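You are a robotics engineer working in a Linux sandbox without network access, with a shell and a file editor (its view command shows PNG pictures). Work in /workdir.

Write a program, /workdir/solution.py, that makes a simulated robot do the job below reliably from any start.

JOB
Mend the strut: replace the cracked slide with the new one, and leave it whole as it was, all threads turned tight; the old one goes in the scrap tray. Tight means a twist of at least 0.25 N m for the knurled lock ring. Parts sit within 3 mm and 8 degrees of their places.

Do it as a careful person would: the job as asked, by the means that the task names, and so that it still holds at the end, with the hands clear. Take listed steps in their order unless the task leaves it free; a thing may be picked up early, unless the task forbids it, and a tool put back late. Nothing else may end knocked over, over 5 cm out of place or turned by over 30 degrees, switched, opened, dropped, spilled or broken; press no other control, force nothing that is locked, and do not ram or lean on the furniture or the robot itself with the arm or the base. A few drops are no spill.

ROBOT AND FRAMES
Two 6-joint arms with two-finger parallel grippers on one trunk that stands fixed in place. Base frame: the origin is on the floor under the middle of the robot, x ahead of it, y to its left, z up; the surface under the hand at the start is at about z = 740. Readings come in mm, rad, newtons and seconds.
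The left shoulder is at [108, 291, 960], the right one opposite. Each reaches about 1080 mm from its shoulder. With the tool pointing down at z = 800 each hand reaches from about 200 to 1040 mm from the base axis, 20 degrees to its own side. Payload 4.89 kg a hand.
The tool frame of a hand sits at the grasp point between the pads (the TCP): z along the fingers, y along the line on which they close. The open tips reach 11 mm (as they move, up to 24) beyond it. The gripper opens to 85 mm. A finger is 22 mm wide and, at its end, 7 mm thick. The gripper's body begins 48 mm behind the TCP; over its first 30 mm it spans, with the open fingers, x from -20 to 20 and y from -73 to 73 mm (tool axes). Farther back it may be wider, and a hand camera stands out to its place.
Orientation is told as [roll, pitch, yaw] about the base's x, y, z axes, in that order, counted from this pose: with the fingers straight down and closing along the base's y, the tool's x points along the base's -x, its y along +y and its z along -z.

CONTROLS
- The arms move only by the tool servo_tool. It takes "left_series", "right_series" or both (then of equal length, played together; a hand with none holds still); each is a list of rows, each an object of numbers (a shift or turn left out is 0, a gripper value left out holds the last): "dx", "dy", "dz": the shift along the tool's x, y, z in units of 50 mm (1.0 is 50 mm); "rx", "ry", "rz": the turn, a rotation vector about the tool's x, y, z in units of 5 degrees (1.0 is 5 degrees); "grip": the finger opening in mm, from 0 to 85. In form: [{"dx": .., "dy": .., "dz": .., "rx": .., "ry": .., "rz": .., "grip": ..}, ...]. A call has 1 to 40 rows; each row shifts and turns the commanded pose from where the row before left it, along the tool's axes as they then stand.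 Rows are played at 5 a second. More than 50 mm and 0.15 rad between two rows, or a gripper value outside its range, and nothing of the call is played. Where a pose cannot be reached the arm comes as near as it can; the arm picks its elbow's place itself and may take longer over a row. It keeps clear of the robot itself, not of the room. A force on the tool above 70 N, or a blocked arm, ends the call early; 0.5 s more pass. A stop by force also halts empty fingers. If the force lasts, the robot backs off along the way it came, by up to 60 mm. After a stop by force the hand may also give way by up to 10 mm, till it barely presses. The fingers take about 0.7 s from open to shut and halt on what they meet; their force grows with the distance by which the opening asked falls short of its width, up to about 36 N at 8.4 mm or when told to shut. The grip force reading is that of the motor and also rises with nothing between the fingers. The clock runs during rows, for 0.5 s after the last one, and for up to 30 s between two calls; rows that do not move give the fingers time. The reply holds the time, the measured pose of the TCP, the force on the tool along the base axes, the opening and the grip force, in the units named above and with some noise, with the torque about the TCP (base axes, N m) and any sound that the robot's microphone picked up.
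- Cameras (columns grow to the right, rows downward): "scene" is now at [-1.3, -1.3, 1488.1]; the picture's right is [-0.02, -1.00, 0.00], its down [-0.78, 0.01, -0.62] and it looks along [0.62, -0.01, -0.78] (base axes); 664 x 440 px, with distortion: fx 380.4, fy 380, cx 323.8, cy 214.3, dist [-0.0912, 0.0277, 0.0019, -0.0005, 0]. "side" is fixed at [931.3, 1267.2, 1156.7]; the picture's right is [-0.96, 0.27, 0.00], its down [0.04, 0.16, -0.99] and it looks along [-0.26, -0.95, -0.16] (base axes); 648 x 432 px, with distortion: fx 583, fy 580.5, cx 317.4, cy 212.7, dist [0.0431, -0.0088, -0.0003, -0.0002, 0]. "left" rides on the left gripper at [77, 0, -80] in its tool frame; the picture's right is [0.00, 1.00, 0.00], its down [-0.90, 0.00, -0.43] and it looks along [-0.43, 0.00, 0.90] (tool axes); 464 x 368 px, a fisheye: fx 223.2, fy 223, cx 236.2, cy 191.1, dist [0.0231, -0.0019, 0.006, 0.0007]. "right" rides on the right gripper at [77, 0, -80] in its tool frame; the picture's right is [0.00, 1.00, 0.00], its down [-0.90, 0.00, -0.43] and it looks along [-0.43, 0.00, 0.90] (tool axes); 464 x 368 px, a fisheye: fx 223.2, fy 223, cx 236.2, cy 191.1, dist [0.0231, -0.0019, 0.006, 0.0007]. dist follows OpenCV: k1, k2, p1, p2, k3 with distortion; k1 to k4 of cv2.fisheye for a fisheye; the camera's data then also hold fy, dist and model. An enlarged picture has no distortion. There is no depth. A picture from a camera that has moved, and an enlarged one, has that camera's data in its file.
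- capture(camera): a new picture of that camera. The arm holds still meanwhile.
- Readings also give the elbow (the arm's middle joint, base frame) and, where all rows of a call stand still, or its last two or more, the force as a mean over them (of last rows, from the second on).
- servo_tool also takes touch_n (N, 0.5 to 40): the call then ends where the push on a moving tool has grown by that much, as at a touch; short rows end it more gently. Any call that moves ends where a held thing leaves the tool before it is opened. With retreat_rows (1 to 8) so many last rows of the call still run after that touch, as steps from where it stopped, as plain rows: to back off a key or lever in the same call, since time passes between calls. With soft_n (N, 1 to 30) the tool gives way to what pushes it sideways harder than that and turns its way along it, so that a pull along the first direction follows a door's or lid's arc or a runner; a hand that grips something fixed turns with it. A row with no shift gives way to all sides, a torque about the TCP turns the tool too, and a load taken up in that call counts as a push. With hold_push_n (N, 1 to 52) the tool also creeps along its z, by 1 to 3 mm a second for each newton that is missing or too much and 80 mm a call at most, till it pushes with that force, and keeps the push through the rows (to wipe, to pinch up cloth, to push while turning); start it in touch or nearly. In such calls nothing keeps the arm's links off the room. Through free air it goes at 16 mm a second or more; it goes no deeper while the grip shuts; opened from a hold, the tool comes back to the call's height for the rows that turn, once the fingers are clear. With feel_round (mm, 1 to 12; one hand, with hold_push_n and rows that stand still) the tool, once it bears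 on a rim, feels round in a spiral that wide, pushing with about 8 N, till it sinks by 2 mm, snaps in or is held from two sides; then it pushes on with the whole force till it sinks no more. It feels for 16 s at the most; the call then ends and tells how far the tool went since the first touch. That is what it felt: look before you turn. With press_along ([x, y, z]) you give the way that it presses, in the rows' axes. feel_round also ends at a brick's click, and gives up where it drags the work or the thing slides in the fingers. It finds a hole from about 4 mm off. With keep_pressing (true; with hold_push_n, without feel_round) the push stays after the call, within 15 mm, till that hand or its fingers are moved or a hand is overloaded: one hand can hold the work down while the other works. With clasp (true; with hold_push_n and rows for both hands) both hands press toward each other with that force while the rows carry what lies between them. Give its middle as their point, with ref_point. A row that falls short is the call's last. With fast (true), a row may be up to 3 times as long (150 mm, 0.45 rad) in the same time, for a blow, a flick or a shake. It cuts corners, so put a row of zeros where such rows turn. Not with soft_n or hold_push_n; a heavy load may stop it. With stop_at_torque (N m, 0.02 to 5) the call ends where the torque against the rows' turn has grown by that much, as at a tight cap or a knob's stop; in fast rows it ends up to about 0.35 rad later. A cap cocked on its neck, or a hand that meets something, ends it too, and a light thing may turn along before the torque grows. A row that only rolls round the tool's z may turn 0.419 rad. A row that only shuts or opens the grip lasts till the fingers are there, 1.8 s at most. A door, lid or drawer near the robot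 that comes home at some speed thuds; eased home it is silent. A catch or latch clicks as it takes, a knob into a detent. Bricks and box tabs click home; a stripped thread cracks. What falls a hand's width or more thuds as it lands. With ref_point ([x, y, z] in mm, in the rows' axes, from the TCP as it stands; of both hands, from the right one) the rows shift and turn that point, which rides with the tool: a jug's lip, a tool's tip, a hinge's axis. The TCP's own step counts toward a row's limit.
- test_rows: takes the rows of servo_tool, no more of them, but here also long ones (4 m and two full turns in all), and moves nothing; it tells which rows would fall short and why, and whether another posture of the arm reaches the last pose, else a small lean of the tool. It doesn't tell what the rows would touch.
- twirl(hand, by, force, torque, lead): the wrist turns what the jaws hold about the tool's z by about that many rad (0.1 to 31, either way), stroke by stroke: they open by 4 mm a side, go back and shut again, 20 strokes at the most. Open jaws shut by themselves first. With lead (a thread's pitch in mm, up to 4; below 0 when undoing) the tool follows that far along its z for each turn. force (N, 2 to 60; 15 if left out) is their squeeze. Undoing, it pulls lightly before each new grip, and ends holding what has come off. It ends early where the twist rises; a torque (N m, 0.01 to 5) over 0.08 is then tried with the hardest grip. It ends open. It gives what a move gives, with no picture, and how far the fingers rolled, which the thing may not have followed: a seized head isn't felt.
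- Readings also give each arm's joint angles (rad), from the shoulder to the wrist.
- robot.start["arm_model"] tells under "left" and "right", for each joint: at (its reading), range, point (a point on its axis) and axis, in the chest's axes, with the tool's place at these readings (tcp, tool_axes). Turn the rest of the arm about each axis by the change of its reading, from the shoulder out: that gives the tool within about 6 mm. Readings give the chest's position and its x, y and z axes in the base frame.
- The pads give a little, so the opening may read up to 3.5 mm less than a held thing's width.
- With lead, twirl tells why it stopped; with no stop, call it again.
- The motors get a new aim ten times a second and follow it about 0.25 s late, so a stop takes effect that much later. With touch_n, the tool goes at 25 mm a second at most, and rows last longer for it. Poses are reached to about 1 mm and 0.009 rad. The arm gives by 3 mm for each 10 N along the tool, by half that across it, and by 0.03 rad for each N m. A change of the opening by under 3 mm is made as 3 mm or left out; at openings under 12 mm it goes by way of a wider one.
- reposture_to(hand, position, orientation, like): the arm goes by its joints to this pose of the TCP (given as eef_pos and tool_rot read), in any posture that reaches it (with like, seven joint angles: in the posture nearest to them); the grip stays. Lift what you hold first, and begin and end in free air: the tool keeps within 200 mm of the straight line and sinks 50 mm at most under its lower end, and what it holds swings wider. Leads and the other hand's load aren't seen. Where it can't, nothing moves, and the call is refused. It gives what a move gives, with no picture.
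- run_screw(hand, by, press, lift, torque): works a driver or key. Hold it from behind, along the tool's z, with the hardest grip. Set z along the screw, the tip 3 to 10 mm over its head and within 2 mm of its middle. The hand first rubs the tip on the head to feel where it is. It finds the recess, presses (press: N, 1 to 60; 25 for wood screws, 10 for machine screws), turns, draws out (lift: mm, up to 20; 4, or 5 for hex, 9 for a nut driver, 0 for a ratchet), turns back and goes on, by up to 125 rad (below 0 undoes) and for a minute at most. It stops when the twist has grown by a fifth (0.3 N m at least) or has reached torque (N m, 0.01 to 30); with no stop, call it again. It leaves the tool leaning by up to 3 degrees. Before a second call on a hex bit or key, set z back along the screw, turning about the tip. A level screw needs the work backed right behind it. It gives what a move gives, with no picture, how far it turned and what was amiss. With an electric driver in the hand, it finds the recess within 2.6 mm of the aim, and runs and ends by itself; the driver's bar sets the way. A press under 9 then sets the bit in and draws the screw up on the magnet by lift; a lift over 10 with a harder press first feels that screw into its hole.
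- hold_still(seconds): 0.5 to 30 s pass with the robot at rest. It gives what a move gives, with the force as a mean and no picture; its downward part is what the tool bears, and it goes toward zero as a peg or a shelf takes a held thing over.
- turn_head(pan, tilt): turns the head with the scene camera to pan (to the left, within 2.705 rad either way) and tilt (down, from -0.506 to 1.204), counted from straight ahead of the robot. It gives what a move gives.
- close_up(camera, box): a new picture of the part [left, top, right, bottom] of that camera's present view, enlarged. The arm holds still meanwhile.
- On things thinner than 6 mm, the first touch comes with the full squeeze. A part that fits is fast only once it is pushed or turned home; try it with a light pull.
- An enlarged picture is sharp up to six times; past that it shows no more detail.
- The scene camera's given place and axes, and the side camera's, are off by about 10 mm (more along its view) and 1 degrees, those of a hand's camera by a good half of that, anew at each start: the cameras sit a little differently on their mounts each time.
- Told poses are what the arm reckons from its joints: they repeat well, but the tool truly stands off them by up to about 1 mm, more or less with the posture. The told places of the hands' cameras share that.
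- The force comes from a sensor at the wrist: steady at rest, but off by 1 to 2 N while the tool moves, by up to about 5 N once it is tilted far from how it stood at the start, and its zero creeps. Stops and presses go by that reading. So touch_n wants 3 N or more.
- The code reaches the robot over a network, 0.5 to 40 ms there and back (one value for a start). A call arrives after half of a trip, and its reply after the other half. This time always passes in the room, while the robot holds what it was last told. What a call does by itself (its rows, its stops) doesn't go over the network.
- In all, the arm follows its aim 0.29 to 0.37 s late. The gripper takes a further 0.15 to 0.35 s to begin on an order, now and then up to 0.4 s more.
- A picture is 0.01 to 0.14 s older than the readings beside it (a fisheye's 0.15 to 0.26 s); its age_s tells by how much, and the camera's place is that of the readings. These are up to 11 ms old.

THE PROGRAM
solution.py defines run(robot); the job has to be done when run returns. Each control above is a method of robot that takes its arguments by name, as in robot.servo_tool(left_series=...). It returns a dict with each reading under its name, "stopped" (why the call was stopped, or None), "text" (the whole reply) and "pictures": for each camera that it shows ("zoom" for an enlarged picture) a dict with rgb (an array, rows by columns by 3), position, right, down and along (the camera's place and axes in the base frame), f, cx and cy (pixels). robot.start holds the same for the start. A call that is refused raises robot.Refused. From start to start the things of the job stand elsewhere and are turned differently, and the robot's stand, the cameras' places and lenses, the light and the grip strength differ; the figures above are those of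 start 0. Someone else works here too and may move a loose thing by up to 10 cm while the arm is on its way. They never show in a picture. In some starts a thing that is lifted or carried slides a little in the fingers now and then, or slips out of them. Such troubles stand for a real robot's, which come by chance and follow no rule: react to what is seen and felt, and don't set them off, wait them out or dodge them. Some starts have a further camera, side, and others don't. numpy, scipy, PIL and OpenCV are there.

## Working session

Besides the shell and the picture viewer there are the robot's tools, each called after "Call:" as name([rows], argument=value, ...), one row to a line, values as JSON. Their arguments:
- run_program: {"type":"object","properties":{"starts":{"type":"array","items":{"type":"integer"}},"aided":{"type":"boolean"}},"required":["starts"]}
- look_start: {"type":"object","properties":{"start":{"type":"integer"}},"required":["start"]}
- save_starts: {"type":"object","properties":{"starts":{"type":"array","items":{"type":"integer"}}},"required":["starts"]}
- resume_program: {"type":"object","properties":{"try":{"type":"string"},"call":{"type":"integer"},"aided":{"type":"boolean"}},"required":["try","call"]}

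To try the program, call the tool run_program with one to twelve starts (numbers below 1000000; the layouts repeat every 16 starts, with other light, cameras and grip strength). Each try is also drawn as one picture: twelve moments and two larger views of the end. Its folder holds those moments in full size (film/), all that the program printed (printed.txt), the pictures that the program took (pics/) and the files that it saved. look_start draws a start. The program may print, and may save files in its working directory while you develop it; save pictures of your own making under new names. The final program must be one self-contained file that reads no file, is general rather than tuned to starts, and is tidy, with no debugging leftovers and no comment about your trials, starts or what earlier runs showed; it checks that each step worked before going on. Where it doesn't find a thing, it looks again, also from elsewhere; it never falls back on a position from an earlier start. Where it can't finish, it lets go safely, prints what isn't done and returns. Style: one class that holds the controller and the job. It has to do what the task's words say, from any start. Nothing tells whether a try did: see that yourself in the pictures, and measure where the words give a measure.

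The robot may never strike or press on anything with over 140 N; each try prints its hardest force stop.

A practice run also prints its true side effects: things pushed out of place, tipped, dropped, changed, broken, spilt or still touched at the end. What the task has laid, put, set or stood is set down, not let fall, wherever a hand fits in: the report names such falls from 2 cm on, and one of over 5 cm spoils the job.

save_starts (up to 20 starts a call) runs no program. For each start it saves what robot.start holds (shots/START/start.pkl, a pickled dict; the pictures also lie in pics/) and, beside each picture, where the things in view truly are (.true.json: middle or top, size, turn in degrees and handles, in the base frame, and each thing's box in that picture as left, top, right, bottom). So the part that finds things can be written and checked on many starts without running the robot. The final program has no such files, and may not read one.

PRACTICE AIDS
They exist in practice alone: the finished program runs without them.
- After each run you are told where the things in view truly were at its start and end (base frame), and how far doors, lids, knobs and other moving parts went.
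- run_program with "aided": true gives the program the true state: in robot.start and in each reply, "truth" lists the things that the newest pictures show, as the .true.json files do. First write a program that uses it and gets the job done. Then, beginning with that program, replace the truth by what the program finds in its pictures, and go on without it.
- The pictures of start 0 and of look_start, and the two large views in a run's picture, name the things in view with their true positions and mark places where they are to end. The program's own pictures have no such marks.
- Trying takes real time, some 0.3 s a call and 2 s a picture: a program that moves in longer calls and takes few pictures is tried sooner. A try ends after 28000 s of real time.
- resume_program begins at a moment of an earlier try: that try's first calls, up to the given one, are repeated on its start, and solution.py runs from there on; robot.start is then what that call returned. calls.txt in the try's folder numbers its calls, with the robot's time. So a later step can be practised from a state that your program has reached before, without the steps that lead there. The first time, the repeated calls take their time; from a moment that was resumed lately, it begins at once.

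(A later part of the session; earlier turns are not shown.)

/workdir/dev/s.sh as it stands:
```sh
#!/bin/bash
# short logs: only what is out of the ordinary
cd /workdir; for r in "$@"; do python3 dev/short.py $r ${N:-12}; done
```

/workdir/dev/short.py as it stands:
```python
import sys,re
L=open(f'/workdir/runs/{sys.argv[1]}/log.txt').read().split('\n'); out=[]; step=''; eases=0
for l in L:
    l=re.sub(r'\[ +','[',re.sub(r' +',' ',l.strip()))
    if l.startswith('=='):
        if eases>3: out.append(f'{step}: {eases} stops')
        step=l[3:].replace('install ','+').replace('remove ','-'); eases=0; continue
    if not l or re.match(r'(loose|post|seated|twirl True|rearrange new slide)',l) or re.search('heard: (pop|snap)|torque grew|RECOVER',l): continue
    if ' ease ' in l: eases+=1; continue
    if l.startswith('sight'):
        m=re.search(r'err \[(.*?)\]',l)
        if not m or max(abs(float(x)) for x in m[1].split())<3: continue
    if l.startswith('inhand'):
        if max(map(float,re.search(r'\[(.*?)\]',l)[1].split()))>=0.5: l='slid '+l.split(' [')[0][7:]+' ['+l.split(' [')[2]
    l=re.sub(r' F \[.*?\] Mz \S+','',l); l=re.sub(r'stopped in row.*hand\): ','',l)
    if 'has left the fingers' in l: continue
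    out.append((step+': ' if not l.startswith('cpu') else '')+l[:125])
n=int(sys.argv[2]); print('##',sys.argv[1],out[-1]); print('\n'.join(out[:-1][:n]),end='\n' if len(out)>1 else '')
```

Call:
run_program(starts=[50,57,58,59,60,61,62,63,64,65], aided=true)

```text
start 50: the program ran to its end; ended at 980 s after 494 calls; force stops 0; side effects: none; picture: runs/049_start50/film.png
truly, at the start (base frame, mm): new slide middle [875.0, -104.0, 755.0], turned -95.0 degrees; brace tube middle [854.0, -245.0, 808.0], turned 180.0 degrees; brace pin middle [760.0, -234.0, 808.0], turned -180.0 degrees; spacer sleeve middle [730.0, -245.0, 833.0], turned 180.0 degrees; strap collar middle [720.0, -245.0, 851.0], turned 180.0 degrees; knurled lock ring middle [730.0, -245.0, 866.0], turned -180.0 degrees; eye cap middle [730.0, -245.0, 907.0], turned -180.0 degrees; cracked slide middle [744.0, -245.0, 807.0], turned 180.0 degrees; scrap tray top [428.0, -293.0, 744.0], turned -144.0 degrees; scrap tray middle [428.0, -293.0, 755.0], turned -144.0 degrees; set screw box middle [440.0, -520.0, 762.0], turned 177.0 degrees; strut leaflet middle [758.0, -428.0, 873.0], turned -179.0 degrees
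truly, at the end (base frame, mm): new slide middle [743.0, -246.0, 807.0], turned 178.0 degrees; brace tube middle [854.0, -246.0, 808.0], turned -180.0 degrees; brace pin middle [760.0, -236.0, 808.0], turned -180.0 degrees; spacer sleeve middle [731.0, -245.0, 833.0], turned -180.0 degrees; strap collar middle [720.0, -246.0, 851.0], turned 180.0 degrees; knurled lock ring middle [730.0, -245.0, 866.0], turned -114.0 degrees; eye cap middle [730.0, -245.0, 907.0], turned -180.0 degrees; cracked slide middle [428.0, -293.0, 759.0], turned 180.0 degrees; scrap tray top [428.0, -293.0, 744.0], turned -144.0 degrees; scrap tray middle [428.0, -293.0, 755.0], turned -144.0 degrees; set screw box middle [440.0, -520.0, 762.0], turned 177.0 degrees; strut leaflet middle [758.0, -428.0, 873.0], turned -179.0 degrees

start 57: the program ran to its end; ended at 827 s after 437 calls; force stops 0; side effects: none; picture: runs/049_start57/film.png
truly, at the start (base frame, mm): new slide middle [886.0, 484.0, 755.0], turned 31.0 degrees; brace tube middle [777.0, 218.0, 808.0], turned -135.0 degrees; brace pin middle [703.0, 159.0, 808.0], turned -135.0 degrees; spacer sleeve middle [689.0, 131.0, 833.0], turned -135.0 degrees; strap collar middle [682.0, 124.0, 851.0], turned -135.0 degrees; knurled lock ring middle [689.0, 131.0, 866.0], turned -135.0 degrees; eye cap middle [689.0, 131.0, 907.0], turned -135.0 degrees; cracked slide middle [699.0, 140.0, 807.0], turned -135.0 degrees; scrap tray top [459.0, -78.0, 744.0], turned -132.0 degrees; scrap tray middle [459.0, -78.0, 755.0], turned -132.0 degrees
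truly, at the end (base frame, mm): new slide middle [699.0, 139.0, 807.0], turned -137.0 degrees; brace tube middle [778.0, 218.0, 808.0], turned -135.0 degrees; brace pin middle [704.0, 158.0, 808.0], turned -134.0 degrees; spacer sleeve middle [690.0, 131.0, 833.0], turned -135.0 degrees; strap collar middle [682.0, 124.0, 851.0], turned -135.0 degrees; knurled lock ring middle [689.0, 131.0, 866.0], turned 1.0 degrees; eye cap middle [689.0, 131.0, 907.0], turned -135.0 degrees; cracked slide middle [458.0, -78.0, 759.0], turned -135.0 degrees; scrap tray top [459.0, -78.0, 744.0], turned -132.0 degrees; scrap tray middle [459.0, -78.0, 755.0], turned -132.0 degrees; set screw box middle [679.0, -269.0, 762.0], turned -138.0 degrees; strut leaflet middle [900.0, 40.0, 873.0], turned -142.0 degrees

start 58: the program ran to its end; ended at 813 s after 432 calls; force stops 0; side effects: none; picture: runs/049_start58/film.png
truly, at the start (base frame, mm): new slide middle [943.0, -52.0, 755.0], turned -153.0 degrees; brace tube middle [804.0, -195.0, 808.0], turned -180.0 degrees; brace pin middle [710.0, -184.0, 808.0], turned -180.0 degrees; spacer sleeve middle [680.0, -195.0, 833.0], turned -180.0 degrees; strap collar middle [670.0, -195.0, 851.0], turned -180.0 degrees; knurled lock ring middle [680.0, -195.0, 866.0], turned -180.0 degrees; eye cap middle [680.0, -195.0, 907.0], turned -180.0 degrees; cracked slide middle [694.0, -195.0, 807.0], turned -180.0 degrees; scrap tray top [381.0, -78.0, 744.0], turned 161.0 degrees; strut leaflet middle [684.0, -398.0, 873.0], turned -176.0 degrees; set screw box middle [390.0, -470.0, 762.0], turned 177.0 degrees; scrap tray middle [381.0, -78.0, 755.0], turned 161.0 degrees
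truly, at the end (base frame, mm): new slide middle [693.0, -196.0, 807.0], turned 178.0 degrees; brace tube middle [804.0, -195.0, 808.0], turned -179.0 degrees; brace pin middle [709.0, -186.0, 808.0], turned -180.0 degrees; spacer sleeve middle [681.0, -195.0, 833.0], turned -180.0 degrees; strap collar middle [670.0, -194.0, 851.0], turned 180.0 degrees; knurled lock ring middle [680.0, -195.0, 866.0], turned -120.0 degrees; eye cap middle [680.0, -195.0, 907.0], turned -180.0 degrees; cracked slide middle [378.0, -77.0, 759.0], turned 180.0 degrees; scrap tray top [381.0, -78.0, 744.0], turned 161.0 degrees; scrap tray middle [381.0, -78.0, 755.0], turned 161.0 degrees; set screw box middle [390.0, -470.0, 762.0], turned 177.0 degrees; strut leaflet middle [684.0, -398.0, 873.0], turned -176.0 degrees

start 59: the program ran to its end; ended at 863 s after 450 calls; force stops 0; side effects: none; picture: runs/049_start59/film.png
truly, at the start (base frame, mm): new slide middle [750.0, -274.0, 755.0], turned 117.0 degrees; brace tube middle [804.0, -195.0, 808.0], turned 180.0 degrees; brace pin middle [710.0, -184.0, 808.0], turned -180.0 degrees; spacer sleeve middle [680.0, -195.0, 833.0], turned 180.0 degrees; strap collar middle [670.0, -195.0, 851.0], turned 180.0 degrees; knurled lock ring middle [680.0, -195.0, 866.0], turned -180.0 degrees; eye cap middle [680.0, -195.0, 907.0], turned -180.0 degrees; cracked slide middle [694.0, -195.0, 807.0], turned 180.0 degrees; scrap tray top [416.0, -183.0, 744.0], turned -158.0 degrees; strut leaflet middle [789.0, -436.0, 873.0], turned 179.0 degrees; set screw box middle [390.0, -470.0, 762.0], turned 177.0 degrees; scrap tray middle [416.0, -183.0, 755.0], turned -158.0 degrees
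truly, at the end (base frame, mm): new slide middle [693.0, -196.0, 807.0], turned 178.0 degrees; brace tube middle [804.0, -196.0, 808.0], turned -180.0 degrees; brace pin middle [709.0, -186.0, 808.0], turned -179.0 degrees; spacer sleeve middle [681.0, -195.0, 833.0], turned 174.0 degrees; strap collar middle [670.0, -194.0, 851.0], turned 180.0 degrees; knurled lock ring middle [680.0, -195.0, 866.0], turned -121.0 degrees; eye cap middle [680.0, -195.0, 907.0], turned -179.0 degrees; cracked slide middle [417.0, -182.0, 759.0], turned 180.0 degrees; scrap tray top [416.0, -183.0, 744.0], turned -158.0 degrees; scrap tray middle [416.0, -183.0, 755.0], turned -158.0 degrees; set screw box middle [390.0, -470.0, 762.0], turned 177.0 degrees; strut leaflet middle [789.0, -436.0, 873.0], turned 179.0 degrees

start 60: the program ran to its end; ended at 783 s after 421 calls; force stops 0; side effects: none; picture: runs/049_start60/film.png
truly, at the start (base frame, mm): new slide middle [813.0, 390.0, 755.0], turned 49.0 degrees; brace tube middle [777.0, 218.0, 808.0], turned -135.0 degrees; brace pin middle [703.0, 159.0, 808.0], turned -135.0 degrees; spacer sleeve middle [689.0, 131.0, 833.0], turned -135.0 degrees; strap collar middle [682.0, 124.0, 851.0], turned -135.0 degrees; knurled lock ring middle [689.0, 131.0, 866.0], turned -135.0 degrees; eye cap middle [689.0, 131.0, 907.0], turned -135.0 degrees; cracked slide middle [699.0, 140.0, 807.0], turned -135.0 degrees; scrap tray top [490.0, 33.0, 744.0], turned -151.0 degrees; set screw box middle [679.0, -269.0, 762.0], turned -138.0 degrees; scrap tray middle [490.0, 33.0, 755.0], turned -151.0 degrees
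truly, at the end (base frame, mm): new slide middle [699.0, 139.0, 807.0], turned -137.0 degrees; brace tube middle [778.0, 218.0, 808.0], turned -135.0 degrees; brace pin middle [704.0, 158.0, 808.0], turned -135.0 degrees; spacer sleeve middle [690.0, 131.0, 833.0], turned -135.0 degrees; strap collar middle [683.0, 123.0, 851.0], turned -136.0 degrees; knurled lock ring middle [689.0, 131.0, 866.0], turned 10.0 degrees; eye cap middle [689.0, 131.0, 907.0], turned -135.0 degrees; cracked slide middle [490.0, 33.0, 759.0], turned -135.0 degrees; scrap tray top [490.0, 33.0, 744.0], turned -151.0 degrees; scrap tray middle [490.0, 33.0, 755.0], turned -151.0 degrees; set screw box middle [679.0, -269.0, 762.0], turned -138.0 degrees; strut leaflet middle [885.0, 34.0, 873.0], turned -131.0 degrees

start 61: the program ran to its end; ended at 867 s after 446 calls; force stops 0; side effects: none; picture: runs/049_start61/film.png
truly, at the start (base frame, mm): new slide middle [1057.0, -206.0, 755.0], turned 110.0 degrees; brace tube middle [854.0, -245.0, 808.0], turned -180.0 degrees; brace pin middle [760.0, -234.0, 808.0], turned -180.0 degrees; spacer sleeve middle [730.0, -245.0, 833.0], turned -180.0 degrees; strap collar middle [720.0, -245.0, 851.0], turned -180.0 degrees; knurled lock ring middle [730.0, -245.0, 866.0], turned -180.0 degrees; eye cap middle [730.0, -245.0, 907.0], turned -180.0 degrees; cracked slide middle [744.0, -245.0, 807.0], turned -180.0 degrees; scrap tray top [456.0, -253.0, 744.0], turned 178.0 degrees; strut leaflet middle [810.0, -451.0, 873.0], turned -168.0 degrees; set screw box middle [440.0, -520.0, 762.0], turned 177.0 degrees
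truly, at the end (base frame, mm): new slide middle [743.0, -246.0, 807.0], turned 178.0 degrees; brace tube middle [854.0, -246.0, 808.0], turned -180.0 degrees; brace pin middle [760.0, -236.0, 808.0], turned -180.0 degrees; spacer sleeve middle [730.0, -244.0, 833.0], turned -180.0 degrees; strap collar middle [720.0, -244.0, 851.0], turned 180.0 degrees; knurled lock ring middle [730.0, -245.0, 866.0], turned -118.0 degrees; eye cap middle [730.0, -245.0, 907.0], turned 180.0 degrees; cracked slide middle [456.0, -253.0, 759.0], turned -180.0 degrees; scrap tray top [456.0, -253.0, 744.0], turned 178.0 degrees; scrap tray middle [456.0, -253.0, 755.0], turned 178.0 degrees; set screw box middle [440.0, -520.0, 762.0], turned 177.0 degrees; strut leaflet middle [810.0, -451.0, 873.0], turned -168.0 degrees

start 62: the program ran to its end; ended at 798 s after 420 calls; force stops 0; side effects: none; picture: runs/049_start62/film.png
truly, at the start (base frame, mm): new slide middle [993.0, 499.0, 755.0], turned 26.0 degrees; brace tube middle [777.0, 289.0, 808.0], turned -135.0 degrees; brace pin middle [703.0, 230.0, 808.0], turned -135.0 degrees; spacer sleeve middle [689.0, 202.0, 833.0], turned -135.0 degrees; strap collar middle [682.0, 194.0, 851.0], turned -135.0 degrees; knurled lock ring middle [689.0, 202.0, 866.0], turned -135.0 degrees; eye cap middle [689.0, 202.0, 907.0], turned -135.0 degrees; cracked slide middle [699.0, 211.0, 807.0], turned -135.0 degrees; scrap tray top [492.0, 32.0, 744.0], turned -148.0 degrees; scrap tray middle [492.0, 32.0, 755.0], turned -148.0 degrees
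truly, at the end (base frame, mm): new slide middle [699.0, 210.0, 807.0], turned -137.0 degrees; brace tube middle [778.0, 288.0, 808.0], turned -135.0 degrees; brace pin middle [703.0, 229.0, 808.0], turned -134.0 degrees; spacer sleeve middle [689.0, 202.0, 833.0], turned -135.0 degrees; strap collar middle [682.0, 195.0, 851.0], turned -135.0 degrees; knurled lock ring middle [689.0, 202.0, 866.0], turned -36.0 degrees; eye cap middle [689.0, 202.0, 907.0], turned -135.0 degrees; cracked slide middle [490.0, 31.0, 759.0], turned -135.0 degrees; scrap tray top [492.0, 32.0, 744.0], turned -148.0 degrees; scrap tray middle [492.0, 32.0, 755.0], turned -148.0 degrees; set screw box middle [679.0, -198.0, 762.0], turned -138.0 degrees; strut leaflet middle [909.0, 185.0, 873.0], turned -136.0 degrees

start 63: the program ran to its end; ended at 1302 s after 746 calls; force stops 0; side effects: none; picture: runs/049_start63/film.png
truly, at the start (base frame, mm): new slide middle [1014.0, 488.0, 755.0], turned -83.0 degrees; brace tube middle [777.0, 218.0, 808.0], turned -135.0 degrees; brace pin middle [703.0, 159.0, 808.0], turned -135.0 degrees; spacer sleeve middle [689.0, 131.0, 833.0], turned -135.0 degrees; strap collar middle [682.0, 124.0, 851.0], turned -135.0 degrees; knurled lock ring middle [689.0, 131.0, 866.0], turned -135.0 degrees; eye cap middle [689.0, 131.0, 907.0], turned -135.0 degrees; cracked slide middle [699.0, 140.0, 807.0], turned -135.0 degrees; scrap tray top [479.0, 95.0, 744.0], turned -137.0 degrees; scrap tray middle [479.0, 95.0, 755.0], turned -137.0 degrees
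truly, at the end (base frame, mm): new slide middle [695.0, 118.0, 807.0], turned 114.0 degrees; brace tube middle [774.0, 250.0, 764.0], turned -70.0 degrees; brace pin middle [611.0, 197.0, 747.0], turned -135.0 degrees; spacer sleeve middle [582.0, 165.0, 751.0], turned -135.0 degrees; strap collar middle [614.0, 60.0, 747.0], turned -134.0 degrees; knurled lock ring middle [611.0, 266.0, 748.0], turned 8.0 degrees; eye cap middle [532.0, 200.0, 767.0], turned -135.0 degrees; cracked slide middle [479.0, 94.0, 759.0], turned -135.0 degrees; scrap tray top [479.0, 95.0, 744.0], turned -137.0 degrees; strut leaflet middle [866.0, -11.0, 873.0], turned -130.0 degrees; scrap tray middle [479.0, 95.0, 755.0], turned -137.0 degrees
FAILED RuntimeError('too many tries with the tube')

start 64: the program ran to its end; ended at 1198 s after 613 calls; force stops 0; side effects: none; picture: runs/049_start64/film.png
truly, at the start (base frame, mm): new slide middle [885.0, 205.0, 755.0], turned 53.0 degrees; brace tube middle [777.0, 218.0, 808.0], turned -135.0 degrees; brace pin middle [703.0, 159.0, 808.0], turned -135.0 degrees; spacer sleeve middle [689.0, 131.0, 833.0], turned -135.0 degrees; strap collar middle [682.0, 124.0, 851.0], turned -135.0 degrees; knurled lock ring middle [689.0, 131.0, 866.0], turned -135.0 degrees; eye cap middle [689.0, 131.0, 907.0], turned -135.0 degrees; cracked slide middle [699.0, 140.0, 807.0], turned -135.0 degrees; scrap tray top [458.0, -53.0, 744.0], turned -129.0 degrees; scrap tray middle [458.0, -53.0, 755.0], turned -129.0 degrees; set screw box middle [679.0, -269.0, 762.0], turned -138.0 degrees
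truly, at the end (base frame, mm): new slide middle [700.0, 139.0, 807.0], turned -143.0 degrees; brace tube middle [780.0, 217.0, 817.0], turned -133.0 degrees; brace pin middle [707.0, 157.0, 807.0], turned 38.0 degrees; spacer sleeve middle [555.0, 136.0, 751.0], turned -135.0 degrees; strap collar middle [661.0, 316.0, 747.0], turned -135.0 degrees; knurled lock ring middle [612.0, 266.0, 748.0], turned 10.0 degrees; eye cap middle [534.0, 200.0, 767.0], turned -135.0 degrees; cracked slide middle [458.0, -54.0, 759.0], turned -135.0 degrees; scrap tray top [458.0, -53.0, 744.0], turned -129.0 degrees; strut leaflet middle [867.0, -38.0, 873.0], turned -137.0 degrees; scrap tray middle [458.0, -53.0, 755.0], turned -129.0 degrees
FAILED RuntimeError('too many tries with the pin')

start 65: the program ran to its end; ended at 829 s after 431 calls; force stops 0; side effects: none; picture: runs/049_start65/film.png
truly, at the start (base frame, mm): new slide middle [1014.0, -188.0, 755.0], turned -25.0 degrees; brace tube middle [804.0, -195.0, 808.0], turned 180.0 degrees; brace pin middle [710.0, -184.0, 808.0], turned -180.0 degrees; spacer sleeve middle [680.0, -195.0, 833.0], turned 180.0 degrees; strap collar middle [670.0, -195.0, 851.0], turned 180.0 degrees; knurled lock ring middle [680.0, -195.0, 866.0], turned -180.0 degrees; eye cap middle [680.0, -195.0, 907.0], turned -180.0 degrees; cracked slide middle [694.0, -195.0, 807.0], turned 180.0 degrees; scrap tray top [386.0, -190.0, 744.0], turned -164.0 degrees; set screw box middle [390.0, -470.0, 762.0], turned 177.0 degrees; scrap tray middle [386.0, -190.0, 755.0], turned -164.0 degrees; strut leaflet middle [713.0, -395.0, 873.0], turned 171.0 degrees
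truly, at the end (base frame, mm): new slide middle [693.0, -196.0, 807.0], turned 178.0 degrees; brace tube middle [804.0, -196.0, 808.0], turned -180.0 degrees; brace pin middle [710.0, -186.0, 808.0], turned -180.0 degrees; spacer sleeve middle [680.0, -195.0, 833.0], turned -180.0 degrees; strap collar middle [670.0, -195.0, 851.0], turned 179.0 degrees; knurled lock ring middle [680.0, -195.0, 866.0], turned -129.0 degrees; eye cap middle [680.0, -195.0, 907.0], turned -180.0 degrees; cracked slide middle [386.0, -191.0, 759.0], turned 180.0 degrees; scrap tray top [386.0, -190.0, 744.0], turned -164.0 degrees; scrap tray middle [386.0, -190.0, 755.0], turned -164.0 degrees; set screw box middle [390.0, -470.0, 762.0], turned 177.0 degrees; strut leaflet middle [713.0, -395.0, 873.0], turned 171.0 degrees
```

```bash
cd /workdir; N=8 dev/s.sh 049_start50 049_start57 049_start58 049_start59 049_start60 049_start61 049_start62 049_start65; N=40 dev/s.sh 049_start63 049_start64
```

```text
## 049_start50 cpu 66 t 980.2 rss 457
: HUNT new slide [144.2 127.1 -0. ] [84.5 -0.2 0.4] err [0.5 -1.3 -0.3] -0 tilt 0
186s -collar: 202.0 play LOST : p [0.5 5.2 194.5] [-0.2 -0.1 0.7] w 0.0 the held thing left the tool; the comm
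186s -collar: HUNT collar [-0.4 0.1 104. ] [-21.1 0.1 0. ] err [-0. -1.3 -0.3] -0 tilt 0
317s -collar: inhand collar [0.47 0.47] [0.3 -0. -0.2 0. -0. -0.1]
415s -tube: 438.9 play LOST : p [-135.4 119.3 64.5] [-89.8 15.9 0.2] w 0.0 heard: thud | the held thing left the tool; the comm
415s -tube: HUNT tube [-133.4 188.8 11.2] [-90.8 -0.9 -18.4] err [0. -0.2 -0.7] 0 tilt 19
594s +tube: slid tube [-0.5 -0.7 4.8 -1.7 0.8 -1.2]
## 049_start57 cpu 38 t 827.3 rss 448
: HUNT new slide [402. 107.3 0.3] [166. -0.2 -0. ] err [-1.3 0. 0.7] -0 tilt 0
578s +ring: NOT THERE ring
578s +ring: HUNT ring [31.3 85.3 0.4] [0. 0.4 0.5] err [-1.6 1.6 0.6] -142 tilt 0
747s +cap: 798.6 play fell short: p [0.5 0.2 251.7] [-0.3 -0.1 -0.1] w 0.0
## 049_start58 cpu 39 t 813.1 rss 376
: HUNT new slide [251.2 136. -0.8] [26.6 0.4 0.9] err [0.8 -0.3 -0.2] -0 tilt 0
## 049_start59 cpu 40 t 862.6 rss 378
: HUNT new slide [64.3 -67.2 0.5] [-63.6 0.2 -0.2] err [0.2 0.5 0.2] -1 tilt 0
589s +collar: slid collar [1. -0. 0.1 -0. -4. -0.1]
589s +collar: 4 stops
779s +cap: slid cap [0.6 -0. -4.5 -0.1 -0.6 -0.1]
779s +cap: 833.1 play fell short: p [0.1 0.5 252.8] [-0.1 0. -0. ] w 0.0
## 049_start60 cpu 36 t 783.5 rss 377
: HUNT new slide [283.7 97.1 -0.2] [-176.2 0.2 -0.6] err [-0.4 -1. -0.3] -0 tilt 0
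414s +tube: slid tube [0.7 -0.8 0.4 -0.4 -4.5 -1.1]
702s +cap: 754.9 play fell short: p [0. -0.2 251.9] [0. -0.1 -0.3] w 0.0
## 049_start61 cpu 46 t 867.0 rss 424
: HUNT new slide [322.7 52.1 1.5] [-70.2 0.4 0.1] err [0.2 1.2 0.9] -0 tilt 0
577s +collar: NOT THERE collar
577s +collar: HUNT collar [70.7 199.6 0.4] [-0.5 0.8 -0.4] err [-0.7 0.7 -0.3] -0 tilt 0
782s +cap: 835.7 play fell short: p [-0. -0.3 252. ] [-0.2 -0. -0. ] w 0.0
## 049_start62 cpu 39 t 797.7 rss 385
: HUNT new slide [437.8 -6.8 0.1] [161.2 -0.5 0.3] err [-0.3 1.2 0.2] -0 tilt 0
97s -ring: 4 stops
192s -collar: 211.4 play LOST : p [-84.6 -0.9 92.1] [-0.4 0.3 0.3] w 0.0 heard: thud | the held thing left the tool; the comman
192s -collar: HUNT collar [-96.9 -1.7 1.3] [-1.5 0.4 0.2] err [0. 0.8 1. ] 0 tilt 0
328s scrap old slide: slid old slide [0.9 -0. 0.2 -0.1 -4.2 -0.1]
## 049_start65 cpu 36 t 829.4 rss 378
: HUNT new slide [345.4 1.3 0.3] [155. -0.1 -0. ] err [-0.4 -0.4 0.2] -0 tilt 0
585s +ring: twirl False None
749s +cap: 800.4 play fell short: p [-0.7 -0.6 252.8] [-0.2 -0.1 0. ] w 0.0
## 049_start63 cpu 82 t 1301.6 rss 390
: HUNT new slide [473.5 13.2 0. ] [51.7 0.3 0.5] err [-1.4 0.2 -0.4] -1 tilt 0
191s -collar: 211.7 play LOST : p [-81.5 1.1 215.6] [-0.3 0.2 0.1] w 0.0 heard: thud | the held thing left the tool; the comman
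191s -collar: HUNT collar [-93.3 3.4 1.1] [1.4 0.2 -0. ] err [-1.7 1. 0.9] 0 tilt 0
268s -pin: slid pin [-2.3 -1. 2.1 -0.2 -1.1 -0.7]
381s +new slide: new slide: something is in the way at the new slide
401s +new slide: 446.4 play LOST : p [89.5 101. 100.6] [-0.4 25.3 0.2] w 0.0 the held thing left the tool; the comman
401s +new slide: HUNT new slide [266.9 148.9 0.1] [179.9 -0.2 0.7] err [-1.6 0.9 -0. ] -0 tilt 180
513s +tube: HOOK MISS
513s +tube: HOOK MISS
513s +tube: HOOK MISS
513s +tube: HOOK MISS
513s +tube: HOOK MISS
513s +tube: HOOK MISS
513s +tube: HOOK MISS
513s +tube: tube: the tube does not go into the fork
513s +tube: 8 stops
653s +tube: HOOK MISS
653s +tube: HOOK MISS
653s +tube: HOOK MISS
653s +tube: HOOK MISS
653s +tube: HOOK MISS
653s +tube: HOOK MISS
653s +tube: HOOK MISS
653s +tube: tube: the tube does not go into the fork
653s +tube: 8 stops
754s +tube: rearrange tube
754s +tube: STROKE tube
754s +tube: HOOK MISS
754s +tube: HOOK MISS
754s +tube: HOOK MISS
754s +tube: HOOK MISS
754s +tube: HOOK MISS
754s +tube: HOOK MISS
754s +tube: HOOK MISS
754s +tube: tube: the tube does not go into the fork
754s +tube: 9 stops
891s +tube: slid tube [1. -0.8 -0.8 2.5 -3.2 0.6]
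891s +tube: HOOK MISS
891s +tube: HOOK MISS
891s +tube: HOOK MISS
## 049_start64 cpu 95 t 1198.4 rss 531
: HUNT new slide [204.1 -83.9 0.7] [-172.1 -0.4 0.4] err [-0.6 -1.6 0.1] -0 tilt 0
291s -tube: slid tube [-0.7 -0.8 3.2 -0.4 0.5 -0.8]
428s +tube: sight tube [29.7 85.5 9.7] [0.7 0.3 11.2] err [-0.8 -0.4 -4.7] 1 tilt 15
428s +tube: sight tube [29.2 -0.7 68.2] [0.8 -0.1 0.8] err [-2.1 -0.7 -7.5] -0 tilt 4
478s +pin: NOT THERE pin
478s +pin: HUNT pin [103.6 18.4 19.8] [8.4 0. -0.1] err [0.2 -1.4 -0. ] -180 tilt 90
478s +pin: pin: the pin does not sit right
478s +pin: 14 stops
602s -tube: NOT THERE tube
602s -tube: HUNT tube [170.7 -181.5 16.4] [134.5 2.6 -90.1] err [9.9 -33.1 -30.7] 174 tilt 17
602s -tube: rearrange tube
602s -tube: NOT THERE tube
602s -tube: tube: the tube can't be found
865s +new slide: NOT THERE new slide
865s +new slide: HUNT new slide [0.1 0. 52. ] [-43.2 0.3 0. ] err [0.1 -1.4 -0.9] -0 tilt 3
924s +tube: HUNT tube [13.8 -68.8 13.6] [-23.1 -0.3 52.8] err [-0.3 -1.6 0.4] -0 tilt 49
924s +tube: rearrange tube
924s +tube: rearrange tube
924s +tube: STROKE tube
924s +tube: slid tube [0.1 -1.1 3.2 -1.3 0.2 -0.7]
1065s +pin: pin: the pin does not sit right
1100s +pin: rearrange pin
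1100s +pin: pin: the pin does not sit right
1174s +pin: rearrange pin
1174s +pin: pin: the pin lies where the fingers can't take it
1179s +pin: rearrange pin
1179s +pin: pin: the pin lies where the fingers can't take it
1184s +pin: rearrange pin
1184s +pin: pin: the pin lies where the fingers can't take it
1189s +pin: rearrange pin
1189s +pin: pin: the pin lies where the fingers can't take it
1194s +pin: rearrange pin
1194s +pin: pin: the pin lies where the fingers can't take it
1194s +pin: Traceback (most recent call last):
1194s +pin: File "solution.py", line 1885, in guarded
1194s +pin: try: f()
1194s +pin: ~^^
1194s +pin: File "solution.py", line 1751, in work
1194s +pin: self.mend()
1194s +pin: ~~~~~~~~~^^
```

```bash
cd /workdir && sed -n '/install new slide/,/install tube/p' runs/049_start63/log.txt | head -70 | cut -c1-200
```

```text
== 381s install new slide
    rearrange new slide
    loose new slide 0.72 [473.9  12.8  -0. ] [51.7  0.5  0.4] err [-1.  -0.2 -0.4] -0 tilt 0
    sight new slide [473.9  12.8  -0. ] [51.7  0.5  0.4] err [-1.  -0.2 -0.4] -0 tilt 0
396.9   ease f6 short 2.0: p [479.8  25.9  36.5] [-38.5 -11.8  -0.2] F [-0.3 -0.4  0.5] Mz 0.0 w 74.9 
new slide: something is in the way at the new slide
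396.9   RECOVER held None: p [479.8  25.9  36.5] [-38.5 -11.8  -0.2] F [-0.3 -0.4  0.5] Mz 0.0 w 74.9 
== 401s install new slide
    rearrange new slide
    loose new slide 0.70 [473.6  13.   -0.1] [51.9  0.2  0.2] err [-1.5  0.  -0.4] -0 tilt 0
    sight new slide [473.6  13.   -0.1] [51.9  0.2  0.2] err [-1.5  0.  -0.4] -0 tilt 0
426.1   ease f3 short 4.0: p [148.8 154.9  35.1] [-78.2 -12.1  -0. ] F [-0.6 -0.8  0.1] Mz 0.02 w 61.6 
    loose new slide 0.71 [134.8 149.1   1.2] [-0.6  0.2  0. ] err [-0.9  0.3  0.9] 0 tilt 0
    sight new slide [134.8 149.1   1.2] [-0.6  0.2  0. ] err [-0.9  0.3  0.9] 0 tilt 0
446.4   play LOST : p [ 89.5 101.  100.6] [-0.4 25.3  0.2] F [-0.8 -0.9 -0.1] Mz -0.02 w 0.0 stopped in row 4 (left hand): the held thing left the tool; the comman
new slide: the new slide has left the fingers
446.4   RECOVER held new slide: p [ 89.5 101.  100.6] [-0.4 25.3  0.2] F [-0.8 -0.9 -0.1] Mz -0.02 w 0.0 stopped in row 4 (left hand): the held thing left the tool; the comman
    loose new slide 0.70 [266.9 148.9   0.1] [179.9  -0.2   0.7] err [-1.6  0.9 -0. ] -0 tilt 180
    loose new slide 0.70 [266.9 148.9   0.1] [179.9  -0.2   0.7] err [-1.6  0.9 -0. ] -0 tilt 180
    loose new slide 0.23 [232.9 156.   18. ] [16.8  7.8 91.9] err [-4.6 -2.7  0.4] -163 tilt 180
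    loose new slide 0.17 [243.7 170.2  15. ] [-16.8   8.9  88.2] err [-2.4  3.7 -1.8] 163 tilt 180
    loose new slide 0.20 [242.7 127.7  17.8] [ 15.9   9.4 -89.4] err [-3.2 -2.4  0.5] -164 tilt 180
    loose new slide 0.18 [265.2 165.5  18. ] [-164.3    9.3  -91.5] err [ 1.5 -0.8  0.2] 15 tilt 180
    HUNT new slide [266.9 148.9   0.1] [179.9  -0.2   0.7] err [-1.6  0.9 -0. ] -0 tilt 180
== 467s install new slide
    loose new slide 0.69 [265.9 148.9  -0.3] [180.   -0.5   0.6] err [-2.5  0.8 -0.4] -0 tilt 180
    sight new slide [265.9 148.9  -0.3] [180.   -0.5   0.6] err [-2.5  0.8 -0.4] -0 tilt 180
508.3   ease f3 short 4.7: p [42.5  0.2 82.4] [-0.1 25.2  0.3] F [-0.7 -1.4  0.1] Mz -0.03 w 19.1 
    post new slide 0.64 [ 0.2  0.2 52.1] [-0.5  0.   0. ] err [-0.2  0.3 -0.2] 0 tilt 180
    sight new slide [ 0.2  0.2 52.1] [-0.5  0.   0. ] err [-0.2  0.3 -0.2] 0 tilt 180
== 513s install tube
== 614s install new slide
    post new slide 0.67 [-0.2 -0.2 52.1] [3.3 0.  0.1] err [-0.6  0.8 -0.3] 0 tilt 180
    sight new slide [-0.2 -0.2 52.1] [3.3 0.  0.1] err [-0.6  0.8 -0.3] 0 tilt 180
647.5   ease f3 short 4.3: p [39.7 -0.1 82.1] [-0.  25.2  0.1] F [-1.1 -1.3  0.3] Mz -0.03 w 19.1 
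    post new slide 0.70 [ 1.  -0.2 52. ] [-0.1  0.2  0.2] err [-0.8 -0.  -0.3] -0 tilt 180
    sight new slide [ 1.  -0.2 52. ] [-0.1  0.2  0.2] err [-0.8 -0.  -0.3] -0 tilt 180
== 653s install tube
== 1227s install new slide
    post new slide 0.67 [-0.1 -0.2 52. ] [3.  0.  0.1] err [-0.5  0.7 -0.3] -0 tilt 180
    sight new slide [-0.1 -0.2 52. ] [3.  0.  0.1] err [-0.5  0.7 -0.3] -0 tilt 180
1260.5   ease f3 short 4.5: p [40.4 -0.5 81.7] [-0.  25.   0.1] F [-0.6 -1.7  0.1] Mz -0.06 w 19.1 
    post new slide 0.66 [ 0.6 -0.7 52.1] [-0.   0.1  0.2] err [-0.5  0.2 -0.3] -0 tilt 180
    sight new slide [ 0.6 -0.7 52.1] [-0.   0.1  0.2] err [-0.5  0.2 -0.3] -0 tilt 180
== 1265s install tube
```

```bash
cd /workdir && sed -n '/== 291s/,$p' runs/049_start64/log.txt | sed 's/  */ /g' | head -150 | cut -c1-190
```

```text
== 291s remove tube
 loose tube 0.57 [28. 1.5 69. ] [-0.6 0.5 -0.2] err [-2.6 -1.6 -0.6] -1 tilt 0
 seated tube 0.58 [29.8 1.4 68.4] [-0.4 -0. -0.9] err [-0.8 -1.3 -0.3] -0 tilt 0
 sight tube [29.8 1.4 68.4] [-0.4 -0. -0.9] err [-0.8 -1.3 -0.3] -0 tilt 0
 inhand tube [0.71 0.75] [-0.7 -0.8 3.2 -0.4 0.5 -0.8]
== 324s scrap old slide
 post old slide 0.75 [ 0. 0.3 51.9] [0.5 0.1 0.1] err [-0.6 -1.6 -0.9] 0 tilt 0
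 sight old slide [ 0. 0.3 51.9] [0.5 0.1 0.1] err [-0.6 -1.6 -0.9] 0 tilt 0
365.3 ease f3 short 4.4: p [-268.4 33.5 34. ] [-0.1 28. -0.2] F [-0.6 2.3 0.5] Mz 0.16 w 19.2 
 loose old slide 0.77 [-308.2 32.3 4.8] [-0.1 0.3 -0.3] err [-0.3 -1.8 -0.3] -0 tilt 0
 sight old slide [-308.2 32.3 4.8] [-0.1 0.3 -0.3] err [-0.3 -1.8 -0.3] -0 tilt 0
== 383s install new slide
 loose new slide 0.79 [203.8 -83.9 1.5] [-172.3 -0.5 0.6] err [-0.8 -1.4 0.8] -0 tilt 0
 sight new slide [203.8 -83.9 1.5] [-172.3 -0.5 0.6] err [-0.8 -1.4 0.8] -0 tilt 0
422.9 ease f3 short 5.4: p [40.4 0. 83.3] [-0.3 25.2 0.2] F [-2.7 4.5 1.4] Mz 0.07 w 19.2 
 post new slide 0.78 [ 0. -0.6 52. ] [-1. -0. 0.1] err [-0.6 -1.3 -0.9] -0 tilt 0
 sight new slide [ 0. -0.6 52. ] [-1. -0. 0.1] err [-0.6 -1.3 -0.9] -0 tilt 0
== 428s install tube
 loose tube 0.42 [29.7 85.5 9.7] [ 0.7 0.3 11.2] err [-0.8 -0.4 -4.7] 1 tilt 15
 sight tube [29.7 85.5 9.7] [ 0.7 0.3 11.2] err [-0.8 -0.4 -4.7] 1 tilt 15
 loose tube 0.59 [30.3 84.9 14.2] [ 0. 2. 15.6] err [-0.2 -2. -2.9] -0 tilt 15
 sight tube [30.3 84.9 14.2] [ 0. 2. 15.6] err [-0.2 -2. -2.9] -0 tilt 15
466.3 ease f6 short 1.9: p [97.9 4.8 93.4] [ -5.3 14.9 -17. ] F [0.6 1.6 1.6] Mz 0.06 w 22.0 
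469.2 ease f3 short 7.8: p [97.7 4.8 89.3] [ -5.6 15.1 -17.1] F [-0. 0.8 1.2] Mz -0.05 w 22.0 
 loose tube 0.59 [28.7 -1.1 71.6] [ 0.8 -1. 0.1] err [-2.6 -1.2 -2.7] -0 tilt 4
 seated tube 0.54 [29.2 -0.7 68.2] [ 0.8 -0.1 0.8] err [-2.1 -0.7 -7.5] -0 tilt 4
 sight tube [29.2 -0.7 68.2] [ 0.8 -0.1 0.8] err [-2.1 -0.7 -7.5] -0 tilt 4
== 478s install pin
 loose pin 0.73 [-28.7 90. 7.8] [ 0.2 -0.1 -0. ] err [-0.4 -1.6 -0.1] 0 tilt 90
 sight pin [-28.7 90. 7.8] [ 0.2 -0.1 -0. ] err [-0.4 -1.6 -0.1] 0 tilt 90
501.3 ease f7 short 24.1: p [30.3 53.8 88.7] [-89.9 -14.9 -0.4] F [0.7 0.4 0. ] Mz -0.02 w 14.8 
504.9 ease f10 short 14.3: p [30.9 44. 89.1] [-89.9 -15. -0.1] F [2.4 3.8 1.6] Mz -0.04 w 14.8 
507.4 ease f10 short 14.1: p [30.9 43.8 88.9] [-89.9 -15.1 -0. ] F [4.2 2. 1.1] Mz 0.07 w 14.8 
509.9 ease f10 short 14.0: p [31.1 43.7 89.1] [-89.9 -15. -0. ] F [ 4.1 2.1 -0.5] Mz 0.06 w 14.8 
520.9 ease f7 short 7.7: p [30. 35.5 88.5] [-89.7 -14.2 -0. ] F [ 1.4 1.7 -0.3] Mz 0.0 w 14.8 
523.4 ease f10 short 7.4: p [30.2 35.2 88.3] [-89.9 -14.2 -0.1] F [ 2.9 -0.8 1.5] Mz 0.06 w 14.8 
525.9 ease f10 short 7.1: p [29.9 34.9 88.4] [-90. -14. -0.1] F [1.8 3.6 1.9] Mz 0.03 w 14.8 
528.5 ease f10 short 5.6: p [29.7 33.3 88.3] [-90.2 -14.2 -0.2] F [0.5 0.9 1.1] Mz 0.0 w 14.8 
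540.3 ease f7 short 5.3: p [30.7 33. 90. ] [-91.2 -13.4 -0.4] F [ 0.4 2.8 -0.8] Mz 0.01 w 14.8 
542.8 ease f10 short 4.6: p [30.3 32.3 89.8] [-91.4 -13.3 -0.1] F [ 0.6 1. -0.6] Mz -0.01 w 14.8 
545.4 ease f10 short 4.2: p [30.4 31.8 90. ] [-91.6 -12.9 -0.2] F [0.5 1.5 0. ] Mz -0.01 w 14.8 
547.9 ease f10 short 3.8: p [30.7 31.5 90. ] [-91.9 -13.1 -0.3] F [0.1 0.5 0. ] Mz -0.01 w 14.8 
559.8 ease f7 short 4.2: p [29.2 32.4 88.7] [-88.5 -13.5 -0. ] F [-0.3 1.6 -0.3] Mz 0.0 w 14.8 
562.4 ease f10 short 3.2: p [28.8 31.2 88.9] [-88.5 -13.4 -0. ] F [0.5 1.3 0.1] Mz -0.02 w 14.8 
 loose pin 0.05 [ 30.2 -12.2 68.2] [-5. -0.2 0.4] err [-70.7 -31.9 48.4] 167 tilt 90
 seated pin 0.03 [29.4 -0.1 68. ] [ 0.3 -0. 0. ] err [-72.6 -19.8 48.2] 172 tilt 90
 NOT THERE pin
 loose pin 0.05 [12.3 -2.6 67.8] [ 1.7 -0.1 -5.3] err [-89.9 -22.3 47. ] 174 tilt 90
 loose pin 0.04 [10.8 -3. 76.7] [ 2.5 1.4 -2.1] err [-91.6 -22.6 56.5] 174 tilt 90
 loose pin 0.04 [ 7.3 4.5 85.1] [-3.3 0.2 -0.1] err [-94. -15.2 65.3] 169 tilt 90
 seated pin 0.02 [29.2 -0.3 68. ] [ 0.2 -0. 0.2] err [-72.8 -19.9 48.2] 172 tilt 90
 loose pin 0.69 [103.6 18.4 19.8] [ 8.4 0. -0.1] err [ 0.2 -1.4 -0. ] -180 tilt 90
 loose pin 0.31 [96.9 63.8 19.5] [-171.6 -0.2 1.3] err [-3.5 22.8 -0.1] 0 tilt 90
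 loose pin 0.16 [99.4 46.9 46.2] [ 11.6 0.7 -90.9] err [-2.6 16.4 15.7] -176 tilt 90
 loose pin 0.17 [99.4 46.9 46.2] [146.6 0.1 -88.9] err [-2.6 16.4 15.7] -41 tilt 90
 HUNT pin [103.6 18.4 19.8] [ 8.4 0. -0.1] err [ 0.2 -1.4 -0. ] -180 tilt 90
pin: the pin does not sit right
595.2 RECOVER held None: p [ 99.1 15.2 149. ] [-90.1 -0.1 -0.1] F [ 0.4 0.8 -0.4] Mz -0.01 w 28.8 
== 602s remove tube
 loose tube 0.17 [31.1 26.1 70.8] [-0.7 -1.9 17.8] err [ 30.1 106.4 31. ] 39 tilt 17
 seated tube 0.03 [28.7 -0.3 67.9] [-0. 0. 0.] err [27.7 81.1 25.1] 40 tilt 17
 NOT THERE tube
 loose tube 0.28 [ -2. -11.6 15.4] [-34.2 1.2 -34.1] err [-19.3 17.1 -29.4] 6 tilt 17
 loose tube 0.14 [ 167. -150. 16.7] [146.9 1.8 88. ] err [ -6.7 -17.3 -29. ] -173 tilt 17
 loose tube 0.09 [ 419.3 -208.2 18.6] [-26.5 4. 30.1] err [ 408.2 -168.7 -30.8] 13 tilt 17
 loose tube 0.15 [ 592.2 -293.6 19.8] [144.1 3.3 -8.8] err [ 421.2 -157.1 -28.4] -176 tilt 17
 loose tube 0.18 [-239.9 112.7 19.8] [-83.3 3.6 -2.2] err [-324. 100.9 -28.9] -43 tilt 17
 loose tube 0.17 [-223.6 -32.5 5.2] [95. -3.4 89.8] err [-326.8 142.4 -31.9] 135 tilt 17
 loose tube 0.24 [-433.4 37. 12.2] [-94.4 -0.3 6.7] err [-535.6 24.7 -30.1] -54 tilt 17
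 loose tube 0.25 [-433.8 -117.7 8.3] [94.7 -2.4 -1.6] err [-536.5 57.3 -30.6] 135 tilt 17
 loose tube 0.33 [ 21.2 -25.8 28.5] [-43.7 7.4 74.4] err [ -6.3 -8.8 -26.4] -4 tilt 17
 loose tube 0.40 [ 170.7 -181.5 16.4] [134.5 2.6 -90.1] err [ 9.9 -33.1 -30.7] 174 tilt 17
 loose tube 0.28 [-47.6 -36. 11.8] [ -0.9 -0.3 -64.9] err [-48.6 43.9 -30.4] 39 tilt 17
 loose tube 0.21 [132.6 -49.7 23. ] [176. 4.9 -3.2] err [-55.8 38.3 -27.9] -144 tilt 17
 loose tube 0.09 [ 384.9 -245.6 15.3] [-47.6 0.2 46.2] err [ 353.3 -233.6 -27.9] -8 tilt 17
 loose tube 0.15 [ 530.5 -366.3 13.5] [124.9 -0.8 2.5] err [ 381.7 -207.8 -28. ] 165 tilt 17
 loose tube 0.22 [-345.8 -283.7 11.1] [-2.2 -0.7 73.7] err [-346.9 -205.8 -30.6] 38 tilt 17
 loose tube 0.28 [-246.7 -303.8 8.9] [177.8 -1.8 12. ] err [-435.6 -218.7 -30.9] -142 tilt 17
 loose tube 0.16 [37. 7.6 71.7] [ 0.6 1.4 54.2] err [36. 90.1 26.5] 41 tilt 17
 loose tube 0.22 [ 9.7 6.2 102.4] [ 0.1 1.3 -33.5] err [ 8.7 87.8 57.5] 40 tilt 17
 loose tube 0.18 [ 29.1 -30.9 79.1] [ 0.3 0.9 80.9] err [28.1 51. 34.8] 40 tilt 17
 seated tube 0.11 [29.5 0. 67.9] [0.1 0.2 0. ] err [28.5 81.6 24.7] 40 tilt 17
 HUNT tube [ 170.7 -181.5 16.4] [134.5 2.6 -90.1] err [ 9.9 -33.1 -30.7] 174 tilt 17
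 rearrange tube
 loose tube 0.09 [ 175.7 -182.7 16.5] [137. 2.7 -51.8] err [ 12.1 -37.2 -30.7] 177 tilt 17
 NOT THERE tube
 loose tube 0.32 [ 33.2 -17.3 21.5] [-48.7 4. 5.7] err [ 0.1 -6.4 -27.8] -9 tilt 17
 loose tube 0.18 [ 163.5 -185.4 12.7] [128.6 -0.3 0. ] err [ 9.9 -30.5 -29.7] 169 tilt 17
 loose tube 0.10 [ 408.8 -224.2 16.5] [-31.5 2.1 -81.8] err [ 394. -191.8 -29.8] 8 tilt 17
 loose tube 0.10 [ 568.5 -335. 15.2] [140.2 0.3 85.8] err [ 401.2 -193.4 -28.1] -180 tilt 17
 loose tube 0.25 [-480.1 -318.7 15.4] [ 5.3 1.2 51.8] err [-481.6 -228.6 -29.3] 45 tilt 17
 loose tube 0.30 [-261.5 -253.9 8.2] [-175.4 -3.3 5.5] err [-450. -180. -29.2] -135 tilt 17
 loose tube 0.30 [-441.2 -14.6 10.8] [-91.7 -2.7 10. ] err [-539. -27. -27.5] -52 tilt 17
 loose tube 0.24 [-433.8 -215.7 11.7] [94.5 -0.4 -4.1] err [-536.1 -40.5 -30.4] 134 tilt 17
 loose tube 0.14 [ -9.2 -24. 13. ] [-12.1 0.3 9. ] err [-12.3 37.8 -30.2] 28 tilt 17
 loose tube 0.19 [120.2 -54. 16.9] [-178.5 2.3 -4.1] err [-68.6 25.1 -29.7] -139 tilt 17
 loose tube 0.24 [-344.3 -301.1 10.2] [ 4.9 -1.5 -28. ] err [-345.7 -211.6 -30.1] 45 tilt 17
 loose tube 0.29 [-247.3 -303.5 8.8] [177.4 -2.3 11.4] err [-436.1 -217.9 -30.3] -143 tilt 17
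 loose tube 0.16 [36.8 5. 73.1] [ 1.3 1.7 -66. ] err [35.7 88.5 27.5] 41 tilt 17
 loose tube 0.20 [10.8 0.5 82.4] [ -0. 3.1 -51.8] err [ 9.7 81.9 34.5] 40 tilt 17
 loose tube 0.18 [ 28.7 -34.6 96.6] [ 0.4 0.1 -7.4] err [27.7 47.5 53.7] 40 tilt 17
 seated tube 0.14 [29.2 -0.1 67.9] [-0.2 0.2 -0. ] err [28.2 81. 24.8] 40 tilt 17
tube: the tube can't be found
858.9 RECOVER held None: p [123.6 10.3 320.8] [-89.9 0. 0.2] F [ 0.4 0.4 -0.8] Mz 0.02 w 35.6 
== 865s install new slide
 post new slide 0.30 [ 0.4 -0.3 52. ] [19.9 0.1 0.2] err [ 3.3 12.3 -0.9] 63 tilt 3
 NOT THERE new slide
 post new slide 0.62 [ 0.1 0. 52. ] [-43.2 0.3 0. ] err [ 0.1 -1.4 -0.9] -0 tilt 3
 HUNT new slide [ 0.1 0. 52. ] [-43.2 0.3 0. ] err [ 0.1 -1.4 -0.9] -0 tilt 3
 post new slide 0.71 [ 0.2 -0.3 52. ] [-43.5 0.1 0. ] err [ 0.1 -1.8 -0.8] -1 tilt 3
 sight new slide [ 0.2 -0.3 52. ] [-43.5 0.1 0. ] err [ 0.1 -1.8 -0.8] -1 tilt 3
916.3 ease f3 short 6.5: p [40.4 -0.1 83.8] [-0.3 22.4 0.3] F [0.3 6.8 0.9] Mz -0.04 w 19.2 
919.1 ease f5 short 4.9: p [39.9 0.1 82.1] [-0.4 22.6 0.2] F [0.1 6. 1.3] Mz 0.0 w 19.2 
 post new slide 0.72 [-0. -0.6 51.9] [-0.4 0.1 0.2] err [-0.6 -1.3 -0.9] 1 tilt 0
 sight new slide [-0. -0.6 51.9] [-0.4 0.1 0.2] err [-0.6 -1.3 -0.9] 1 tilt 0
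== 924s install tube
 loose tube 0.31 [27. -1.3 73.3] [ 0.6 -0.2 -3.4] err [ 20.3 103.7 59.8] 24 tilt 49
 loose tube 0.31 [26.9 -1.2 75.2] [ 0.6 0.3 -4.2] err [ 20.3 103.8 60.9] 24 tilt 49
 loose tube 0.29 [27. -0.6 74. ] [ 0.4 0.1 -0.2] err [ 20.3 104.1 60.1] 23 tilt 49
 seated tube 0.21 [28.6 -0.3 68.1] [0. 0. 0.2] err [ 22. 103.7 54.3] 23 tilt 49
 loose tube 0.64 [ 13.8 -68.8 13.6] [-23.1 -0.3 52.8] err [-0.3 -1.6 0.4] -0 tilt 49
 loose tube 0.41 [ 183.5 -151.5 17.6] [154.3 2. -74.8] err [-1.8 -6.7 0.5] 177 tilt 49
 HUNT tube [ 13.8 -68.8 13.6] [-23.1 -0.3 52.8] err [-0.3 -1.6 0.4] -0 tilt 49
 rearrange tube
 loose tube 0.60 [ 13.3 -68.7 14. ] [-22.9 -0.1 50.4] err [-0.7 -1.2 0.3] 0 tilt 49
 sight tube [ 13.3 -68.7 14. ] [-22.9 -0.1 50.4] err [-0.7 -1.2 0.3] 0 tilt 49
982.4 ease f3 short 5.0: p [93.8 92.5 29.8] [-0.3 0.6 0.3] F [ 1. 1.1 -1.2] Mz 0.03 w 21.6 
 rearrange tube
998.1 ease f3 short 7.3: p [100.5 87.4 49. ] [90. -0.1 0.2] F [ 1.1 0.9 -0.3] Mz 0.02 w 0.0 
 STROKE tube
 loose tube 0.54 [ 31.3 100.4 14.4] [-0.8 0.7 15.1] err [ 0.1 -1.2 -0.6] 0 tilt 15
 sight tube [ 31.3 100.4 14.4] [-0.8 0.7 15.1] err [ 0.1 -1.2 -0.6] 0 tilt 15
 loose tube 0.63 [ 31. 100.6 14.5] [-0.8 0.7 15.3] err [-0.2 -1.1 -0.5] 0 tilt 15
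 sight tube [ 31. 100.6 14.5] [-0.8 0.7 15.3] err [-0.2 -1.1 -0.5] 0 tilt 15
 inhand tube [0.65 0.71] [ 0.1 -1.1 3.2 -1.3 0.2 -0.7]
1056.5 ease f3 short 2.7: p [96.2 3.6 84.2] [ -3.7 14.2 -15.1] F [ 0.6 1.3 -1.1] Mz 0.04 w 22.0 
 loose tube 0.63 [30.3 -1.2 67.6] [ 0.1 -0.2 0. ] err [-0.3 -1.7 -0.8] -0 tilt 0
 seated tube 0.64 [30.3 -1.1 67.9] [ 0. -0.2 0.2] err [-0.3 -1.8 -0.6] -0 tilt 0
 sight tube [30.3 -1.1 67.9] [ 0. -0.2 0.2] err [-0.3 -1.8 -0.6] -0 tilt 0
== 1065s install pin
 loose pin 0.73 [103.7 18.2 19.5] [ 8.3 -0. -0. ] err [ 0.2 -1.6 -0.4] -180 tilt 90
 sight pin [103.7 18.2 19.5] [ 8.3 -0. -0. ] err [ 0.2 -1.6 -0.4] -180 tilt 90
 loose pin 0.68 [29.3 -3.5 67.3] [-4.4 -1.1 -1.7] err [-0.4 -1.2 -0.9] 180 tilt 93
 seated pin 0.37 [30.9 -1.9 68.4] [-0.5 -0. 0.5] err [0.5 0.5 0.6] -177 tilt 93
 sight pin [29.3 -3.5 67.3] [-4.4 -1.1 -1.7] err [-0.4 -1.2 -0.9] 180 tilt 93
pin: the pin does not sit right
1095.4 RECOVER held None: p [ 90.7 28.9 163.7] [-90.2 -14.2 -0. ] F [ 1.1 0. -0.8] Mz -0.05 w 28.8 
== 1100s install pin
 rearrange pin
 loose pin 0.57 [29.4 -3.2 67.9] [-4.6 -1.3 -2.1] err [-0.3 -0.9 -0.4] 179 tilt 93
```

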